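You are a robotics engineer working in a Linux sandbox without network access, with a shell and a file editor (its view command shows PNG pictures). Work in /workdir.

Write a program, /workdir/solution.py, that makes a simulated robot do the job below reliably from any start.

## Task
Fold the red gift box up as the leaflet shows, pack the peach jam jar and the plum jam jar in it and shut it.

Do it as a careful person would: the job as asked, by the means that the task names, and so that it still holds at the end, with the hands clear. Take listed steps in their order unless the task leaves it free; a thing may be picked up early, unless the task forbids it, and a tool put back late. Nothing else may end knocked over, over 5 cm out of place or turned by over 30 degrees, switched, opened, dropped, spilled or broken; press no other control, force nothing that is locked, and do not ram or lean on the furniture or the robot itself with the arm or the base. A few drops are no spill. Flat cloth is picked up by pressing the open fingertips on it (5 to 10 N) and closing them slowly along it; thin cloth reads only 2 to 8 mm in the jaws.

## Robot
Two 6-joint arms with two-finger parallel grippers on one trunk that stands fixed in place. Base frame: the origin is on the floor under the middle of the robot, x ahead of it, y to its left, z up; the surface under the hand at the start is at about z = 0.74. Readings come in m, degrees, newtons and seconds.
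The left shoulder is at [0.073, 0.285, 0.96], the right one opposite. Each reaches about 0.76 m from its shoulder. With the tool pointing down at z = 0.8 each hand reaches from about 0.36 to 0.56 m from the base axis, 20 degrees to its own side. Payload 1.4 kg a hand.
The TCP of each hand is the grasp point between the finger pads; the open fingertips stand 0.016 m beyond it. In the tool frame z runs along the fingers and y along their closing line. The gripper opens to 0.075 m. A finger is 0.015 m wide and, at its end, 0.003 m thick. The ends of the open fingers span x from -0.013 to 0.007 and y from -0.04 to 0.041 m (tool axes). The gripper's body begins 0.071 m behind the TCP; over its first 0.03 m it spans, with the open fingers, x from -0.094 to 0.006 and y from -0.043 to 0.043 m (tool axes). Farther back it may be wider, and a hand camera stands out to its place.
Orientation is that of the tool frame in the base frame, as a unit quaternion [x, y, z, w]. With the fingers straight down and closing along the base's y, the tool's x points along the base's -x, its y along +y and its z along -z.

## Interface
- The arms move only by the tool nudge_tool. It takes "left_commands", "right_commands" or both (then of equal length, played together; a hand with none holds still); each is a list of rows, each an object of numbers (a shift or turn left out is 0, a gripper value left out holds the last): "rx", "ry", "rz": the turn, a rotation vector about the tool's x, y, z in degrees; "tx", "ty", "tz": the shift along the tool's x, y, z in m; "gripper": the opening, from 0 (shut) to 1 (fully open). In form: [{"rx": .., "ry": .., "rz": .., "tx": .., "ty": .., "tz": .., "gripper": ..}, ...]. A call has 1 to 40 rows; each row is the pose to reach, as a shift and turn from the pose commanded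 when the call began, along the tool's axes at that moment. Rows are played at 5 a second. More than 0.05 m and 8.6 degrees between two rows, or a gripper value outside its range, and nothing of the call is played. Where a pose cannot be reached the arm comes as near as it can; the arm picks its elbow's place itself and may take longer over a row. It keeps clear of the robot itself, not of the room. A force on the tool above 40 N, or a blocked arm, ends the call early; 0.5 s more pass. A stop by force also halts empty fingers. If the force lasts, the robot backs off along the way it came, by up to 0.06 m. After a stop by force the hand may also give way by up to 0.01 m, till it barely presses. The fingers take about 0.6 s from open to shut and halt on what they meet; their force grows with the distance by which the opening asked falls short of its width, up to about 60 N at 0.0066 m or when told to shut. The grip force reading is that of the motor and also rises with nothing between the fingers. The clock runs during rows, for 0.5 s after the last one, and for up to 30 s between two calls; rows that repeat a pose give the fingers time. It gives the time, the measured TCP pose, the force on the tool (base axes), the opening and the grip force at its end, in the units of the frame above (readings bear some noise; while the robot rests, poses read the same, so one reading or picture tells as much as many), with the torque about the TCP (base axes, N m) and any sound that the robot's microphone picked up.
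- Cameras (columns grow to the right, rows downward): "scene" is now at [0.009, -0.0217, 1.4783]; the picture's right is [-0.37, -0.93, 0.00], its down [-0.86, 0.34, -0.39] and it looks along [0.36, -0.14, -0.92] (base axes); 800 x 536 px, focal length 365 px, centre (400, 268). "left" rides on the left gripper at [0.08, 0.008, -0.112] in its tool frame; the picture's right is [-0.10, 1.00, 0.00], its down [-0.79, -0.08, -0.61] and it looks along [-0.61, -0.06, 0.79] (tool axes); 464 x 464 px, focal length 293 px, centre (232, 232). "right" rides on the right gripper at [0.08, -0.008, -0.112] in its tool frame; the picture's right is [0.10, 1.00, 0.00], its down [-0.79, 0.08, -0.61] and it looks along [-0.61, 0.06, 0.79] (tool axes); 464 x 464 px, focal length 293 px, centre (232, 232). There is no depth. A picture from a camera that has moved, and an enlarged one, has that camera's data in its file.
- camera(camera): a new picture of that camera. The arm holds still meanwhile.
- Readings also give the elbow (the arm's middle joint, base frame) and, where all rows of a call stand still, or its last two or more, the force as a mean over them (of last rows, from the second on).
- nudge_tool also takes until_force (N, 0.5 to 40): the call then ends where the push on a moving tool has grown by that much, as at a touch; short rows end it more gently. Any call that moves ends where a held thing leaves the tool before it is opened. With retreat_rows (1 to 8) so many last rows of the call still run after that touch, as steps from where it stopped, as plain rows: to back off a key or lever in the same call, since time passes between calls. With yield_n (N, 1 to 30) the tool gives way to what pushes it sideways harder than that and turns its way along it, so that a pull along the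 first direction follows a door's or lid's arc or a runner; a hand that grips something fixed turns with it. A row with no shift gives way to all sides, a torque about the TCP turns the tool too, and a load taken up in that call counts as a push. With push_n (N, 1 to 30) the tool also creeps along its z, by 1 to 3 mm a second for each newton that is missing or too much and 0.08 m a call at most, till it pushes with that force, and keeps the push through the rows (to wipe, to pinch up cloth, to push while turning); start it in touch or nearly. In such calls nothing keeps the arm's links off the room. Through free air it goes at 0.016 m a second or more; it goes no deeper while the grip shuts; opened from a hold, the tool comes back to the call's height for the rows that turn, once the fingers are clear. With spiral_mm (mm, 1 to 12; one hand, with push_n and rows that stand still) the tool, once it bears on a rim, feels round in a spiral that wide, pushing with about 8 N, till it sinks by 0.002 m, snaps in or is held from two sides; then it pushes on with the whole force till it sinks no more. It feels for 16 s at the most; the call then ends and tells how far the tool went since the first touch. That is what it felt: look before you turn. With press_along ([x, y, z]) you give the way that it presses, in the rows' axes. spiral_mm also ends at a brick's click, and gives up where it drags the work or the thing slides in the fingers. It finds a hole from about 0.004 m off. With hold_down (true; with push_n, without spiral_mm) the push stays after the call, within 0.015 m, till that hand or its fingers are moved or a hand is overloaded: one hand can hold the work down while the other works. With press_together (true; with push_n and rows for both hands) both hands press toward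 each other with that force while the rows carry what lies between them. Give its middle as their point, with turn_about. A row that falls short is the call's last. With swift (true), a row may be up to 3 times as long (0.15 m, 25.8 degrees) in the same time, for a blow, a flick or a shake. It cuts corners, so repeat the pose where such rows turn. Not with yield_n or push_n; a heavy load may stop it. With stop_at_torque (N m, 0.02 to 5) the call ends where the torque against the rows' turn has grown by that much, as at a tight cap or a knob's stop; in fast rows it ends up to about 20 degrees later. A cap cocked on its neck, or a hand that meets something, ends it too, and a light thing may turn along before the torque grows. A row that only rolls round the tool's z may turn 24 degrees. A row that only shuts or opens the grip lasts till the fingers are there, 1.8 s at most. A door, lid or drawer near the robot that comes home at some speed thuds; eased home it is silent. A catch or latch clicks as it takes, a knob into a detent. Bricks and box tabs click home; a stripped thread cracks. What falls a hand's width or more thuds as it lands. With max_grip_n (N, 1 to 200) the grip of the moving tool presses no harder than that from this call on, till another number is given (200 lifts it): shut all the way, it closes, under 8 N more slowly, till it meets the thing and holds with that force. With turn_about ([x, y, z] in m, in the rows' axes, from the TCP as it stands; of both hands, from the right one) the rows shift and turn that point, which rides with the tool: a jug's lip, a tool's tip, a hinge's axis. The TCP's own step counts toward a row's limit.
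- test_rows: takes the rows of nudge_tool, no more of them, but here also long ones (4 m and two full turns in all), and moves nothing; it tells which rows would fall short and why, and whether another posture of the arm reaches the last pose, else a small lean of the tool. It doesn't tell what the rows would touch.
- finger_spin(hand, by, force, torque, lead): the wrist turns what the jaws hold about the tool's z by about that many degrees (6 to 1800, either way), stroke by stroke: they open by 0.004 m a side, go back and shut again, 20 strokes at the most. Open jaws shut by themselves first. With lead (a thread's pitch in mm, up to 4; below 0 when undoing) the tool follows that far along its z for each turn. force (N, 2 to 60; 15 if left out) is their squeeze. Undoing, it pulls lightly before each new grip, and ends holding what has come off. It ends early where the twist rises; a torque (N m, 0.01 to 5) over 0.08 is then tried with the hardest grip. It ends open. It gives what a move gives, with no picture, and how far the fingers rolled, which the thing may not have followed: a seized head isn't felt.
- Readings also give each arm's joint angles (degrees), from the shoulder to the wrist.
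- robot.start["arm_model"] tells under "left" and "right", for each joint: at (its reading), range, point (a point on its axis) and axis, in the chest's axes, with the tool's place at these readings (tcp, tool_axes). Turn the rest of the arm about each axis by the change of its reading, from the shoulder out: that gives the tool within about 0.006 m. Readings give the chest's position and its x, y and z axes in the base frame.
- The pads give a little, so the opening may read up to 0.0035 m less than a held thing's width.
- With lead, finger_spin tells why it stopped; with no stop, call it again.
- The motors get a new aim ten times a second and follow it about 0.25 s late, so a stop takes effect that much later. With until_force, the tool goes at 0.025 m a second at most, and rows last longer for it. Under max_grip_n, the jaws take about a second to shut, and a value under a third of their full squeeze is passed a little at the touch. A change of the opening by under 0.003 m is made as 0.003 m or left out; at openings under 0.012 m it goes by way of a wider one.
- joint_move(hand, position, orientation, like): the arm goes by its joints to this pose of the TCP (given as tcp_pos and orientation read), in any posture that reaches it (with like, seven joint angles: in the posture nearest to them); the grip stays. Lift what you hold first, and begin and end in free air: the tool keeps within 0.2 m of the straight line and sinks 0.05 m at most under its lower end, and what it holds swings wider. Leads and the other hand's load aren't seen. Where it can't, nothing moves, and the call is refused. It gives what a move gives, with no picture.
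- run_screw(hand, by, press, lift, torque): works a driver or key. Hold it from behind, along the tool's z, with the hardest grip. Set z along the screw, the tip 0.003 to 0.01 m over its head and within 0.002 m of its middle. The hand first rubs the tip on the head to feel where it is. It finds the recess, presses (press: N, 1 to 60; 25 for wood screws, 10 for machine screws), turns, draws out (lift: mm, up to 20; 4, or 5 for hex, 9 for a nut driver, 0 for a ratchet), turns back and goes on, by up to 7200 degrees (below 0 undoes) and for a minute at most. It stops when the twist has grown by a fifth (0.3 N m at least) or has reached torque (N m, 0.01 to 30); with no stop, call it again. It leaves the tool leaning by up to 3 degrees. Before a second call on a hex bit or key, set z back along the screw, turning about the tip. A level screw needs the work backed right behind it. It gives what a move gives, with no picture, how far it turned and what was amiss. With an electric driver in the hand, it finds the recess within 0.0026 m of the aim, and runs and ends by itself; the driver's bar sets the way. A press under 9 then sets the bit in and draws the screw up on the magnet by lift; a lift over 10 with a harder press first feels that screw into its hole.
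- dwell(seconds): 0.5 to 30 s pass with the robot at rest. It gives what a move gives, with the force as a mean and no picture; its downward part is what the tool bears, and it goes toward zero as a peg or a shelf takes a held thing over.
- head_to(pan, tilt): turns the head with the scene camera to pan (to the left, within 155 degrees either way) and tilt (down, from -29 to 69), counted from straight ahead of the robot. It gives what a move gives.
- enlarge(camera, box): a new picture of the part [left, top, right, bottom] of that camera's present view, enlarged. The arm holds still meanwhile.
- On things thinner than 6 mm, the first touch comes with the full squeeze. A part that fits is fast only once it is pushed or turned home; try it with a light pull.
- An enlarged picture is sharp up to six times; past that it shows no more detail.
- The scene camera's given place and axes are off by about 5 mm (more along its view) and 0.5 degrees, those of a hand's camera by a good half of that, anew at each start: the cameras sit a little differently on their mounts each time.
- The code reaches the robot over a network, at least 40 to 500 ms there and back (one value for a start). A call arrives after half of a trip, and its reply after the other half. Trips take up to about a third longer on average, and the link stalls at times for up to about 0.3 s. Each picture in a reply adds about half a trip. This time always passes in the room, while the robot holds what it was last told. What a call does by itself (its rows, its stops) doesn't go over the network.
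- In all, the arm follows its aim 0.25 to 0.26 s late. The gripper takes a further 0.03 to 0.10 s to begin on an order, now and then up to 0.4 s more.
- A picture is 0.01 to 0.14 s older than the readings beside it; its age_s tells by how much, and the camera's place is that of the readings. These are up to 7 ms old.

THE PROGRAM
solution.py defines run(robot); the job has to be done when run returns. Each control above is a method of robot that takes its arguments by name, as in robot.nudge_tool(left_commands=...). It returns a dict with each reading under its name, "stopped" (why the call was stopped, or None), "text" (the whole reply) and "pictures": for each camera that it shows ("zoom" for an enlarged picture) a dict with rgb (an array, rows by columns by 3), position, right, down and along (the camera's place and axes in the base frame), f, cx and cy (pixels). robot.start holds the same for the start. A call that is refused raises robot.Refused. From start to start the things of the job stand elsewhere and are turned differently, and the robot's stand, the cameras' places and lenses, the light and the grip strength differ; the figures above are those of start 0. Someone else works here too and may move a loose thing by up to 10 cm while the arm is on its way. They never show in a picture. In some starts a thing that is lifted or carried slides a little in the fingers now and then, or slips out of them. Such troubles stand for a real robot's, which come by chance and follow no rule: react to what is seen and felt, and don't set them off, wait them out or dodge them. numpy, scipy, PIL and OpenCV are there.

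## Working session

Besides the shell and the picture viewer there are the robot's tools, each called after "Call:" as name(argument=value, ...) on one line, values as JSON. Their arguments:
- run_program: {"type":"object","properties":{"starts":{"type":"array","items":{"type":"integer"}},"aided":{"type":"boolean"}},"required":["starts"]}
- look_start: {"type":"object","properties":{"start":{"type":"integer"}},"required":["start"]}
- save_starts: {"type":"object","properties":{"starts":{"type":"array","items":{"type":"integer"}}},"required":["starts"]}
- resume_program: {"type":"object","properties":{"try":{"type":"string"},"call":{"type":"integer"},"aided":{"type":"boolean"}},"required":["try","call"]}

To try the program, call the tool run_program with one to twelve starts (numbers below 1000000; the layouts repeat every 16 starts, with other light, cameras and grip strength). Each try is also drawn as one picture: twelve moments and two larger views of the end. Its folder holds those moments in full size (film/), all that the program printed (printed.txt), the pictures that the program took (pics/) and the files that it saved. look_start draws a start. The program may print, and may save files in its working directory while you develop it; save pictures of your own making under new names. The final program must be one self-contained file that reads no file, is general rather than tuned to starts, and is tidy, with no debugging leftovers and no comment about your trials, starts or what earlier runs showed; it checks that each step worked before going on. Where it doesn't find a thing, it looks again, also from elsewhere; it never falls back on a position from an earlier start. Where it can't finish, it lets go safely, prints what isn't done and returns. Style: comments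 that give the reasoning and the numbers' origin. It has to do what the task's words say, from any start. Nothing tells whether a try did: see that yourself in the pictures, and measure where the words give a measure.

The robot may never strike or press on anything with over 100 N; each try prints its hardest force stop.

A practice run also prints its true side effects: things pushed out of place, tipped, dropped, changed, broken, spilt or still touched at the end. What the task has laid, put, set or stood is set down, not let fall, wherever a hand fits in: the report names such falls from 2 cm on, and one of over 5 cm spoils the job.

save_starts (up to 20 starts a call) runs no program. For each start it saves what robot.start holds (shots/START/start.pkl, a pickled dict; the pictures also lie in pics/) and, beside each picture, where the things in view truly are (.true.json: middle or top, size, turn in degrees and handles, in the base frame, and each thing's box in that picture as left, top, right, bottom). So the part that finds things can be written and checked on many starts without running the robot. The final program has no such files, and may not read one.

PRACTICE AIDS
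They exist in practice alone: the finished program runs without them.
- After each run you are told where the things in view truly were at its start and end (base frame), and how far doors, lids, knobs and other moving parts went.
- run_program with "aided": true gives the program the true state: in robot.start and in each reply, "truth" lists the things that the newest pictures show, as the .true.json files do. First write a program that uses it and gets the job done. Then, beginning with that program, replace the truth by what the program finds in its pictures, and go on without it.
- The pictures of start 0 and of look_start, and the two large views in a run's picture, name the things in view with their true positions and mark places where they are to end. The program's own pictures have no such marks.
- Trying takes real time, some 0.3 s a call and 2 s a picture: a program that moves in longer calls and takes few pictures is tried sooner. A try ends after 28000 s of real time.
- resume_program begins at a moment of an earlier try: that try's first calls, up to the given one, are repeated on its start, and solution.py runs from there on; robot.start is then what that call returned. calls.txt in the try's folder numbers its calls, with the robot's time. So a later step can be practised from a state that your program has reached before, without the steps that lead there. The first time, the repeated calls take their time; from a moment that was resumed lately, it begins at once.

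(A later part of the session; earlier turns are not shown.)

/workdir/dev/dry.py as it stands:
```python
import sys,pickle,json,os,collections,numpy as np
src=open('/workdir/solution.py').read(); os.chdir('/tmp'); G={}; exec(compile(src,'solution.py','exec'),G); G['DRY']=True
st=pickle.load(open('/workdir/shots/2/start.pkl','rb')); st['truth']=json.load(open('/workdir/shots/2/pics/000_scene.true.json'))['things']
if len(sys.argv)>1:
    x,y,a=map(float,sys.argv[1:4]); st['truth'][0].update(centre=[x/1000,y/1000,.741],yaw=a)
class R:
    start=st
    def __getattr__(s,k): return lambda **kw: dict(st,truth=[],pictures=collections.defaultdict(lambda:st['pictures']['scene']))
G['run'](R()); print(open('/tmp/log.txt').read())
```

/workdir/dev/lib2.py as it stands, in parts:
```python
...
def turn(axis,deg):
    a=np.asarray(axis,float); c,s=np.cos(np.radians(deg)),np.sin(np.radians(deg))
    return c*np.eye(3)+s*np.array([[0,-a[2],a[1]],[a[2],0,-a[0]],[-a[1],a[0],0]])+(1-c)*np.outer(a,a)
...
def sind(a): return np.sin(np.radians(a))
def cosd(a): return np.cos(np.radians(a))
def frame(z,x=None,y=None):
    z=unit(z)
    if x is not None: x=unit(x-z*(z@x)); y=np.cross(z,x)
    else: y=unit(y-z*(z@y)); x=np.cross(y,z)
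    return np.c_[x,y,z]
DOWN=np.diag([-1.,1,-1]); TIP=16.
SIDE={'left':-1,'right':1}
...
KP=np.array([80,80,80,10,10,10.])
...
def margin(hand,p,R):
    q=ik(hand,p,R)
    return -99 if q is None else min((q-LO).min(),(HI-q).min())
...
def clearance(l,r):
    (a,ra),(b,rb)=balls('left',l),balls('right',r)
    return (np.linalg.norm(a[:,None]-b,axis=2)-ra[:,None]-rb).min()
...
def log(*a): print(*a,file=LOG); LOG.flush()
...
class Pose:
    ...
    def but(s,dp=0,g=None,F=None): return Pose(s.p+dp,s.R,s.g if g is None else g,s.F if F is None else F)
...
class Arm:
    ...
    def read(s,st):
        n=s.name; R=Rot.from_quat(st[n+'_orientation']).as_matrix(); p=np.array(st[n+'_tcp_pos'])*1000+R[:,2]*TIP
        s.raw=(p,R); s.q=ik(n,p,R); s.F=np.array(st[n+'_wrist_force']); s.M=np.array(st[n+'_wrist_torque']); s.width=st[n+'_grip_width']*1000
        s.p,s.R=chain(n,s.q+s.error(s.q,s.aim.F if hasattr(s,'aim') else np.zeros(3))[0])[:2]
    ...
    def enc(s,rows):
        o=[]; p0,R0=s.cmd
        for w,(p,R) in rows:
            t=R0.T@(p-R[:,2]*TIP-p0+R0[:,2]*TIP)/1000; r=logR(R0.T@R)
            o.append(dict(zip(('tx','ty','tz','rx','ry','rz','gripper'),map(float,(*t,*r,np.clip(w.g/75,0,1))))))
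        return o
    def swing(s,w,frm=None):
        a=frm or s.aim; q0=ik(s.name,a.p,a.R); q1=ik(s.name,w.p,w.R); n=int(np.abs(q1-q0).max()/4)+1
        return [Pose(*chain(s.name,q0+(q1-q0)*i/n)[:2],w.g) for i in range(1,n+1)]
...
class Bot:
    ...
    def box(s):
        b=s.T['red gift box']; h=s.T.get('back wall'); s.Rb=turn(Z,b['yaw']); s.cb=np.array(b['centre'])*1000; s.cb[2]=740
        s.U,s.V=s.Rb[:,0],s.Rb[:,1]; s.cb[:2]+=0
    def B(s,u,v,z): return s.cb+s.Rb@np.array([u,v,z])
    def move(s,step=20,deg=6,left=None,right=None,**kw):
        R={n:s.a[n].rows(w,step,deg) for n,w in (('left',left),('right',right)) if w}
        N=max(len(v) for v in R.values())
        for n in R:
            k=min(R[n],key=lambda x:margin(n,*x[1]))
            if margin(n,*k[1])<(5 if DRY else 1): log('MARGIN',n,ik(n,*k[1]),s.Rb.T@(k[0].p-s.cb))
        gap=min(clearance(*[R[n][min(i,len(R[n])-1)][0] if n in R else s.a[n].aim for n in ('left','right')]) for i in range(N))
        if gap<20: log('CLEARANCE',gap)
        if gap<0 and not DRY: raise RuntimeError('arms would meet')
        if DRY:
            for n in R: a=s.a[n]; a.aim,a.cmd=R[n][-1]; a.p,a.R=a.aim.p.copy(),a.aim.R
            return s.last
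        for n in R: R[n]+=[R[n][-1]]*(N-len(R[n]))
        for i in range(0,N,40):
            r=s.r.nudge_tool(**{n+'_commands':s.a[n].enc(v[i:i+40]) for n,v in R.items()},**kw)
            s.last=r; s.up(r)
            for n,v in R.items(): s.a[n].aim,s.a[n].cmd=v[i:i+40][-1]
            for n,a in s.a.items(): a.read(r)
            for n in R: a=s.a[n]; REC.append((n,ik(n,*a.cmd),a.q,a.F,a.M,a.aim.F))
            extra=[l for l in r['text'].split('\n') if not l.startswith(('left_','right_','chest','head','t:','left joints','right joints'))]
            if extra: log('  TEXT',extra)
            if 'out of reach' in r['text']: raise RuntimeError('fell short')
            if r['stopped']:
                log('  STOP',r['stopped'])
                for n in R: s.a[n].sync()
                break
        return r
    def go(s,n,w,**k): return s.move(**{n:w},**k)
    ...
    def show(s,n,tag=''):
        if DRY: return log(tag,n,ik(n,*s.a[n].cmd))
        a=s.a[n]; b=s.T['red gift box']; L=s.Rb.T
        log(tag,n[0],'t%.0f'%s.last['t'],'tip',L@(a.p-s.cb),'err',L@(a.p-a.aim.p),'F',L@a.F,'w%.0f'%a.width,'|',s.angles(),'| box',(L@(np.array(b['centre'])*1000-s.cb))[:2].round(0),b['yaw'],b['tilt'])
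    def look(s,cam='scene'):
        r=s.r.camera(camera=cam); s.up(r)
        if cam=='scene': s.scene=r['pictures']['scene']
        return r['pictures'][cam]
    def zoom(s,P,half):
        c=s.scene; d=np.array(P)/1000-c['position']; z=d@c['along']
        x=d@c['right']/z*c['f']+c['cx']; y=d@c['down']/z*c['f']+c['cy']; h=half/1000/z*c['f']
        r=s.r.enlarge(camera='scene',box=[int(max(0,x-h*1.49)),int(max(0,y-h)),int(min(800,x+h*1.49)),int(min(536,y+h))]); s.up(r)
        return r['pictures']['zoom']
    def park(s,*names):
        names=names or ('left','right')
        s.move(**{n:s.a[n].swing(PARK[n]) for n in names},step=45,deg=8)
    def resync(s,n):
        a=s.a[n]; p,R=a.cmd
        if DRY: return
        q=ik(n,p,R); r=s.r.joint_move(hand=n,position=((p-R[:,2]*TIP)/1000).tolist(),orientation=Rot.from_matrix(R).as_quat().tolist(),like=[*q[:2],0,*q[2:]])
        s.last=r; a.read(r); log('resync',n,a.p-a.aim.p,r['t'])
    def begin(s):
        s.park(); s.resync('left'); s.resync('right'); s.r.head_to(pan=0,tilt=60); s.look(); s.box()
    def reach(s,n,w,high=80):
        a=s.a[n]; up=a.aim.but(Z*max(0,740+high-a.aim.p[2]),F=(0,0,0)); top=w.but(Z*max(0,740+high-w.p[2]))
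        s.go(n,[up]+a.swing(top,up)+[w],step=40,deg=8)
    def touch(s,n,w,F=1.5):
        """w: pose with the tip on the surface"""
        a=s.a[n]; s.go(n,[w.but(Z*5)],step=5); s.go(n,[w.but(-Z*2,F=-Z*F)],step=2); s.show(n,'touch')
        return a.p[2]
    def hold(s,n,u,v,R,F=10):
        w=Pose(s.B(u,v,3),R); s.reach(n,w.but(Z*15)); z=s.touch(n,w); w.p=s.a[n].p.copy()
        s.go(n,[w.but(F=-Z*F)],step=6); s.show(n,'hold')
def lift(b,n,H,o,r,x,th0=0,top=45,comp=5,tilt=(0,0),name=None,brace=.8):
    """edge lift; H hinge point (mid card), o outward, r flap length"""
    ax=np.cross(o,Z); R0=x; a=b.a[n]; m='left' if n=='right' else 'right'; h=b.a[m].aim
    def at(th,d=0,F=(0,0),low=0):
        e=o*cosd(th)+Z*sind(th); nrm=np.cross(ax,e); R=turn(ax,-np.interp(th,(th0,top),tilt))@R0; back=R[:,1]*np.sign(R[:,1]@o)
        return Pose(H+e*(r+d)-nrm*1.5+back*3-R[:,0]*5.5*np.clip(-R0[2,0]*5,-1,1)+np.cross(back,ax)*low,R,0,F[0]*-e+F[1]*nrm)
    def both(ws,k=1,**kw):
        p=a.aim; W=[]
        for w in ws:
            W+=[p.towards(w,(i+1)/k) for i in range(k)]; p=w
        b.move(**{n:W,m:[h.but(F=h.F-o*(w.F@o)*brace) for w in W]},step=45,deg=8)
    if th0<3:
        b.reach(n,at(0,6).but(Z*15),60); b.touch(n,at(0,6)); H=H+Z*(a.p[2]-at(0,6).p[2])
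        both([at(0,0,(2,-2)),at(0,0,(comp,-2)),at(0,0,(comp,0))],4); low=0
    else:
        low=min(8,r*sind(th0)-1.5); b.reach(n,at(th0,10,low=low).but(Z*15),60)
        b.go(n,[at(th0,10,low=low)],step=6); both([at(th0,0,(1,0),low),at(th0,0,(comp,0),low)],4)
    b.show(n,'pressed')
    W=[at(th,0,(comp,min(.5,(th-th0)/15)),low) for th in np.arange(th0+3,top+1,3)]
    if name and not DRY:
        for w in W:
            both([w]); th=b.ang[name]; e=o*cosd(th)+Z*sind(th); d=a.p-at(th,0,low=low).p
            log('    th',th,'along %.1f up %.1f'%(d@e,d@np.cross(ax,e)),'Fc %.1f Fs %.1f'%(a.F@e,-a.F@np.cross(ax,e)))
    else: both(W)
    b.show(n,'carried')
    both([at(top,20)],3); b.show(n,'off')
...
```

```bash
cd /workdir
python3 - <<'EOF'
s=open('dev/lib2.py').read()
s=s.replace("'left joints','right joints'))]","'left joints','right joints','stops so far'))]")
s=s.replace("                log('  STOP',r['stopped'])\n","                if not kw: raise RuntimeError('stopped')\n")
s=s.replace("s.go(n,[up]+a.swing(top,up)+[w],step=40,deg=8)","s.go(n,[up,top,w],step=40,deg=8)")
s=s.replace("name=None,brace=.8):","name=None,brace=0,pad=False):").replace("back*3-R","back*(-37.5 if pad else 3)-R").replace("*low,R,0,F[0]","*low,R,75*pad,F[0]")
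s=s.replace("        b.move(**{n:W,m:[h.but(F=h.F-o*(w.F@o)*brace) for w in W]},step=45,deg=8)","        b.move(**{n:W,m:[h.but(F=h.F-o*(w.F@o)*brace) for w in W] if brace else None},step=45,deg=8)")
s=s.replace("b.touch(n,at(0,6)); H=","b.touch(n,at(0,6)); H=")
s=s.replace("            both([w]); th=b.ang[name];","            both([w]); th=b.ang[name]\n            if np.linalg.norm(a.p-w.p)>22 and th<5: raise RuntimeError('slipped')\n           ")
open('dev/lib2.py','w').write(s)
EOF
cat > dev/e10.py <<'EOF'
def run(robot):
    b=Bot(robot); b.begin(); U,V=b.U,b.V
    n,m,s='left','right',-1
    b.hold(m,-10*s,45,turn(V,-8*s)@frame(-Z,x=-V-U*s*1.5),20); b.look(); b.box()
    H=b.B(22*s,-56.5,1.5); R=frame(-Z,x=U*s)
    lift(b,n,H,-V,68,R,comp=8,top=45,name='front',pad=True,tilt=(4,25))
    lift(b,n,H,-V,68,R,th0=b.ang['front'] if not DRY else 10,top=65,comp=5,tilt=(10,20))
    b.go(n,[b.a[n].aim.but(U*s*60-V*30)])
    b.hold(m,-75*s,40,turn(V,-30*s)@frame(-Z,x=-V),14)
    b.look(); b.box(); H=b.B(40*s,-56.5,1.5)
    def at(th,F=0,r=56,gap=0):
        e=-V*cosd(th)+Z*sind(th); nrm=np.cross(-U,e); R=turn(U,np.interp(th,(30,90,130,170),(25,25,15,0)))@turn(V,20*s)@frame(-Z,x=U*s)
        return Pose(H+e*r-nrm*(1.5+gap+3*abs(nrm@R[:,1])),R,0,nrm*F)
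    th0=b.ang['front'] if not DRY else 30
    if th0<12: raise RuntimeError('low')
    b.reach(n,at(th0,0,78,9),90)
    b.go(n,[at(th0,0,62,9)]+[at(th,2,np.interp(th,(30,80),(64,56))) for th in np.arange(th0,91,5)]); b.show(n,'90')
    for th in range(100,171,10):
        b.go(n,[at(th-5,3),at(th,3)]); b.show(n,f'arc {th}')
        if th in(120,150,170): b.zoom(b.B(0,-50,20),130)
    for F in (5,7): b.go(n,[at(170,F)]); b.show(n,f'F {F}')
    b.go(n,[at(th,0) for th in range(160,59,-8)]); b.show(n,'back')
    b.go(n,[b.a[n].aim.but(Z*60)]); b.look(); b.show(n,'rest')
EOF
cat dev/lib2.py dev/e10.py > solution.py; python3 dev/dry.py | head -20
```

```text
touch right [ 30.4  57.9  69.6  46.8  83.7 -24.6]
hold right [ 30.4  64.1  72.9  44.4  84.2 -24.9]
CLEARANCE -16.339622661596877
CLEARANCE -0.2867735656268593
CLEARANCE 4.052810124836853
touch left [ 56.6  51.5  83.6  42.9  90.8 -39.2]
CLEARANCE 4.453112701875867
pressed left [ 54.1  51.   80.4  35.8  98.  -41.8]
CLEARANCE 5.151996300287053
carried left [ 59.9  39.9  95.1  28.  110.8 -37.9]
off left [ 63.   35.9  96.1  34.5 109.4 -35.3]
CLEARANCE 13.553317204172998
pressed left [ 61.1  44.9  94.3  30.5 100.7 -35.1]
CLEARANCE 16.966802584810594
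carried left [ 60.8  40.7  94.4  33.5 104.9 -36.2]
CLEARANCE 14.612042491099857
off left [ 62.7  35.8  93.7  39.8 105.1 -34.7]
touch right [10.2 49.8 93.5 28.1 62.  13.1]
hold right [10.2 53.4 95.4 27.1 69.4 11.5]
90 left [ 52.5  25.4 119.7   0.7  94.  -49. ]
```

```bash
cd /workdir; sed -i 's/b.hold(m,-10\*s,45,turn(V,-8\*s)@frame(-Z,x=-V-U\*s\*1.5),20)/b.hold(m,0*s,48,turn(V,-18*s)@frame(-Z,x=-V-U*s*1.),18)/; s/R=frame(-Z,x=U\*s)$/R=turn(V,8*s)@frame(-Z,x=U*s)/' dev/e10.py; cat dev/lib2.py dev/e10.py > solution.py; python3 dev/dry.py | head -12
```

```text
touch right [ 27.   55.5  75.4  38.9  75.1 -15.8]
hold right [ 27.   61.   78.5  38.7  78.9 -16.7]
touch left [ 54.9  46.2  92.9  32.8  85.9 -41. ]
pressed left [ 52.3  45.6  89.6  25.   92.7 -43.6]
carried left [ 58.5  34.5 104.1  18.1 106.  -41.4]
off left [ 61.6  30.3 105.   23.7 104.4 -39. ]
pressed left [ 59.6  39.7 103.2  19.7  96.2 -37.3]
carried left [ 59.3  35.2 103.4  23.7 100.3 -39.3]
off left [ 61.3  30.1 102.5  29.3 100.3 -37.9]
touch right [10.2 49.8 93.5 28.1 62.  13.1]
hold right [10.2 53.4 95.4 27.1 69.4 11.5]
90 left [ 52.5  25.4 119.7   0.7  94.  -49. ]
```

Call:
run_program(starts=[2], aided=true)

```text
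start 2: the program crashed; ended at 20 s after 11 calls; force stops 0; side effects: jam box is still touched; picture: runs/019_start2/film.png
truly, at the start (base frame, m): red gift box middle [0.408, -0.059, 0.741], turned -94.0 degrees; peach jam jar middle [0.488, 0.273, 0.761], turned -65.0 degrees; red gift box inside top [0.412, -0.059, 0.743], turned -94.0 degrees; plum jam jar middle [0.243, -0.339, 0.761], turned -74.0 degrees; red gift box right front ear middle [0.312, -0.168, 0.741], turned to -0.0 degrees (shut 90.0, open 0.0); red gift box right wall top middle [0.397, -0.223, 0.741], turned to 0.0 degrees (shut 90.0, open 0.0); red gift box right inner wall middle [0.395, -0.26, 0.741], turned to 0.0 degrees (shut 90.0, open 0.0); red gift box right outer wall middle [0.4, -0.186, 0.741], turned to -0.0 degrees (shut 90.0, open 0.0); red gift box right back ear middle [0.489, -0.179, 0.741], turned to 0.0 degrees (shut 90.0, open 0.0); red gift box front wall middle [0.318, -0.053, 0.741], turned to 0.0 degrees (shut 90.0, open 0.0); red gift box back wall middle [0.498, -0.064, 0.741], turned to -0.0 degrees (shut 90.0, open 0.0); red gift box right lid wing middle [0.58, -0.177, 0.741], turned to 0.0 degrees (shut 90.0, open 0.0); red gift box left front ear middle [0.326, 0.062, 0.741], turned to -0.0 degrees (shut 90.0, open 0.0); red gift box lid middle [0.587, -0.07, 0.741], turned to -0.0 degrees (shut 90.0, open 0.0); red gift box left outer wall middle [0.416, 0.069, 0.741], turned to -0.0 degrees (shut 90.0, open 0.0); red gift box left back ear middle [0.504, 0.051, 0.741], turned to 0.0 degrees (shut 90.0, open 0.0)
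truly, at the end (base frame, m): red gift box middle [0.408, -0.059, 0.741], turned -94.0 degrees; peach jam jar middle [0.488, 0.273, 0.761], turned -65.0 degrees; red gift box inside top [0.412, -0.059, 0.743], turned -94.0 degrees; plum jam jar middle [0.243, -0.339, 0.761], turned -74.0 degrees; red gift box back wall middle [0.498, -0.064, 0.741], turned to 0.0 degrees (shut 90.0, open 0.0); red gift box front wall middle [0.318, -0.053, 0.742], turned to -0.0 degrees (shut 90.0, open 0.0); red gift box left front ear middle [0.326, 0.062, 0.742], turned to -0.0 degrees (shut 90.0, open 0.0); red gift box right back ear middle [0.489, -0.179, 0.741], turned to 0.0 degrees (shut 90.0, open 0.0); red gift box left back ear middle [0.504, 0.051, 0.741], turned to 0.0 degrees (shut 90.0, open 0.0); red gift box lid middle [0.587, -0.07, 0.741], turned to -0.0 degrees (shut 90.0, open 0.0); red gift box right outer wall middle [0.4, -0.186, 0.741], turned to 0.0 degrees (shut 90.0, open 0.0); red gift box left outer wall middle [0.416, 0.069, 0.742], turned to 0.0 degrees (shut 90.0, open 0.0); red gift box right lid wing middle [0.58, -0.177, 0.741], turned to 0.0 degrees (shut 90.0, open 0.0); red gift box right front ear middle [0.312, -0.168, 0.742], turned to -0.0 degrees (shut 90.0, open 0.0); red gift box left lid wing middle [0.593, 0.037, 0.741], turned to 0.0 degrees (shut 90.0, open 0.0); red gift box right wall top middle [0.397, -0.223, 0.742], turned to -0.0 degrees (shut 90.0, open 0.0)
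truly, parts that move: red gift box right front ear turns from 90 (shut) to 0 (open) degrees: -0 at the start, -0 to -0 on the way, -0 at the end; red gift box right wall top turns from 90 (shut) to 0 (open) degrees: 0 at the start, 0 to 0 on the way, -0 at the end; red gift box right inner wall turns from 90 (shut) to 0 (open) degrees: 0 at the start, 0 to 0 on the way, 0 at the end; red gift box right outer wall turns from 90 (shut) to 0 (open) degrees: -0 at the start, -0 to -0 on the way, 0 at the end; red gift box right back ear turns from 90 (shut) to 0 (open) degrees: 0 at the start, 0 to 0 on the way, 0 at the end; red gift box front wall turns from 90 (shut) to 0 (open) degrees: 0 at the start, 0 to 0 on the way, -0 at the end; red gift box back wall turns from 90 (shut) to 0 (open) degrees: -0 at the start, -0 to -0 on the way, 0 at the end; red gift box right lid wing turns from 90 (shut) to 0 (open) degrees: 0 at the start, 0 to 0 on the way, 0 at the end
Traceback (most recent call last):
  File "solution.py", line 220, in run
    lift(b,n,H,-V,68,R,comp=8,top=45,name='front',pad=True,tilt=(4,25))
    ~~~~^^^^^^^^^^^^^^^^^^^^^^^^^^^^^^^^^^^^^^^^^^^^^^^^^^^^^^^^^^^^^^^
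  File "solution.py", line 186, in lift
    b.reach(n,at(0,6).but(Z*15),60); b.touch(n,at(0,6)); H=H+Z*(a.p[2]-at(0,6).p[2])
    ~~~~~~~^^^^^^^^^^^^^^^^^^^^^^^^
  File "solution.py", line 166, in reach
    s.go(n,[up,top,w],step=40,deg=8)
    ~~~~^^^^^^^^^^^^^^^^^^^^^^^^^^^^
  File "solution.py", line 139, in go
    def go(s,n,w,**k): return s.move(**{n:w},**k)
                              ~~~~~~^^^^^^^^^^^^^
  File "solution.py", line 133, in move
    if 'out of reach' in r['text']: raise RuntimeError('fell short')
                                    ^^^^^^^^^^^^^^^^^^^^^^^^^^^^^^^^
RuntimeError: fell short
```

```bash
cd /workdir; cut -c1-200 $(ls -d runs/* | tail -1)/log.txt | uniq
```

```text
resync left [0.1 0.7 1.1] 4.0
resync right [ 0.3 -0.1 -0.6] 4.7
touch r t13 tip [ 0.5 47.5  3.1] err [ 0.5 -0.5  2.1] F [ 0.4 -0.6  1.7] w0 |  | box [0. 0.] -94.0 0
hold r t16 tip [-0.4 50.7  4.3] err [-0.9  3.2  1.2] F [-0.2  2.  18.4] w0 |  | box [0. 0.] -94.0 0
  TEXT ['left hand out of reach, approached as far as the arm can: row 16 (row 16: the arm would meet the other arm; short by 0.012 m and 3.0 degrees)']
```

```bash
cd /workdir; cat > dev/e11.py <<'EOF'
def run(robot):
    b=Bot(robot); b.park(); b.resync('left'); b.resync('right'); rng=np.random.default_rng(0); D=[]
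    while len(D)<220:
        W={}
        for n,s in SIDE.items():
            az=rng.uniform(0,360); R=turn(X,s*rng.uniform(-5,30))@turn([cosd(az),sind(az),0],rng.uniform(0,30))@turn(Z,s*rng.uniform(-90,90))@DOWN
            W[n]=Pose([rng.uniform(280,500),s*10,rng.uniform(745,830)],R,rng.choice([0,0,75]))
        rows={n:[W[n].but(-Y*s*d) for d in np.r_[220,np.linspace(130,0,34)]] for n,s in SIDE.items()}
        if min(margin(n,w.p,w.R) for n in rows for w in rows[n])<4: continue
        r=robot.test_rows(**{n+'_commands':b.a[n].enc([(w,(w.p,w.R)) for w in rows[n]]) for n in rows})
        D.append(({n:[(w.p,w.R,w.g) for w in rows[n]] for n in rows},r['text']))
        if len(D)<5: log(r['text'][:700],[round(clearance(l,r)) for l,r in zip(rows['left'],rows['right'])])
    pickle.dump(D,open('col.pkl','wb'))
EOF
cat dev/lib2.py dev/e11.py > solution.py
```

```text
(no output)
```

Call:
run_program(starts=[2], aided=true)

```text
start 2: the program ran to its end; ended at 20 s after 223 calls; force stops 0; side effects: none; picture: runs/020_start2/film.png
truly, at the start (base frame, m): red gift box middle [0.408, -0.059, 0.741], turned -94.0 degrees; peach jam jar middle [0.488, 0.273, 0.761], turned -65.0 degrees; red gift box inside top [0.412, -0.059, 0.743], turned -94.0 degrees; plum jam jar middle [0.243, -0.339, 0.761], turned -74.0 degrees; red gift box right front ear middle [0.312, -0.168, 0.741], turned to -0.0 degrees (shut 90.0, open 0.0); red gift box right wall top middle [0.397, -0.223, 0.741], turned to 0.0 degrees (shut 90.0, open 0.0); red gift box right inner wall middle [0.395, -0.26, 0.741], turned to 0.0 degrees (shut 90.0, open 0.0); red gift box right outer wall middle [0.4, -0.186, 0.741], turned to -0.0 degrees (shut 90.0, open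 0.0); red gift box right back ear middle [0.489, -0.179, 0.741], turned to 0.0 degrees (shut 90.0, open 0.0); red gift box front wall middle [0.318, -0.053, 0.741], turned to 0.0 degrees (shut 90.0, open 0.0); red gift box back wall middle [0.498, -0.064, 0.741], turned to -0.0 degrees (shut 90.0, open 0.0); red gift box right lid wing middle [0.58, -0.177, 0.741], turned to 0.0 degrees (shut 90.0, open 0.0); red gift box left front ear middle [0.326, 0.062, 0.741], turned to -0.0 degrees (shut 90.0, open 0.0); red gift box lid middle [0.587, -0.07, 0.741], turned to -0.0 degrees (shut 90.0, open 0.0); red gift box left outer wall middle [0.416, 0.069, 0.741], turned to -0.0 degrees (shut 90.0, open 0.0); red gift box left back ear middle [0.504, 0.051, 0.741], turned to 0.0 degrees (shut 90.0, open 0.0)
truly, at the end (base frame, m): red gift box middle [0.408, -0.059, 0.741], turned -94.0 degrees; peach jam jar middle [0.488, 0.273, 0.761], turned -65.0 degrees; red gift box inside top [0.412, -0.059, 0.743], turned -94.0 degrees; plum jam jar middle [0.243, -0.339, 0.761], turned -74.0 degrees; red gift box right inner wall middle [0.395, -0.26, 0.741], turned to 0.0 degrees (shut 90.0, open 0.0); red gift box right wall top middle [0.397, -0.223, 0.741], turned to 0.0 degrees (shut 90.0, open 0.0); red gift box right front ear middle [0.312, -0.168, 0.741], turned to -0.0 degrees (shut 90.0, open 0.0); red gift box right outer wall middle [0.4, -0.186, 0.741], turned to -0.0 degrees (shut 90.0, open 0.0); red gift box right back ear middle [0.489, -0.179, 0.741], turned to 0.0 degrees (shut 90.0, open 0.0); red gift box left inner wall middle [0.42, 0.143, 0.741], turned to 0.0 degrees (shut 90.0, open 0.0)
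truly, parts that move: red gift box right front ear turns from 90 (shut) to 0 (open) degrees: -0 at the start, -0 to -0 on the way, -0 at the end; red gift box right wall top turns from 90 (shut) to 0 (open) degrees: 0 at the start, 0 to 0 on the way, 0 at the end; red gift box right inner wall turns from 90 (shut) to 0 (open) degrees: 0 at the start, 0 to 0 on the way, 0 at the end; red gift box right outer wall turns from 90 (shut) to 0 (open) degrees: -0 at the start, -0 to -0 on the way, -0 at the end; red gift box right back ear turns from 90 (shut) to 0 (open) degrees: 0 at the start, 0 to 0 on the way, 0 at the end; red gift box front wall turns from 90 (shut) to 0 (open) degrees: 0 at the start, 0 to 0 on the way, 0 at the end; red gift box back wall turns from 90 (shut) to 0 (open) degrees: -0 at the start, -0 to -0 on the way, -0 at the end; red gift box right lid wing turns from 90 (shut) to 0 (open) degrees: 0 at the start, 0 to 0 on the way, 0 at the end
```

```bash
cd /workdir; cut -c1-900 $(ls -d runs/* | tail -1)/log.txt | uniq
```

```text
resync left [0.2 0.3 0.8] 4.0
resync right [ 0.4 -0.1  0.4] 4.8
every row is in reach [296, 122, 114, 107, 100, 93, 85, 78, 71, 65, 58, 51, 44, 37, 29, 21, 14, 6, -1, -8, -15, -22, -28, -33, -38, -40, -39, -36, -36, -36, -37, -40, -45, -46, -49]
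every row is in reach [318, 141, 133, 125, 118, 110, 102, 95, 87, 80, 72, 65, 58, 50, 43, 36, 29, 22, 16, 9, 1, -7, -14, -22, -29, -36, -43, -48, -50, -48, -49, -51, -50, -50, -55]
left hand would fall short: row 28 (row 28: the arm would meet the other arm; short by 0.004 m and 0.0 degrees; another posture of the arm reaches the last pose) [306, 129, 122, 114, 106, 99, 91, 84, 76, 69, 62, 55, 47, 40, 33, 27, 20, 14, 8, 2, -2, -7, -10, -12, -13, -17, -23, -29, -33, -36, -36, -34, -34, -41, -46]
every row is in reach [229, 62, 56, 50, 44, 38, 33, 29, 25, 22, 19, 17, 17, 17, 16, 13, 10, 8, 1, -6, -12, -18, -23, -26, -28, -35, -42, -46, -47, -42, -36, -33, -36, -36, -33]
```

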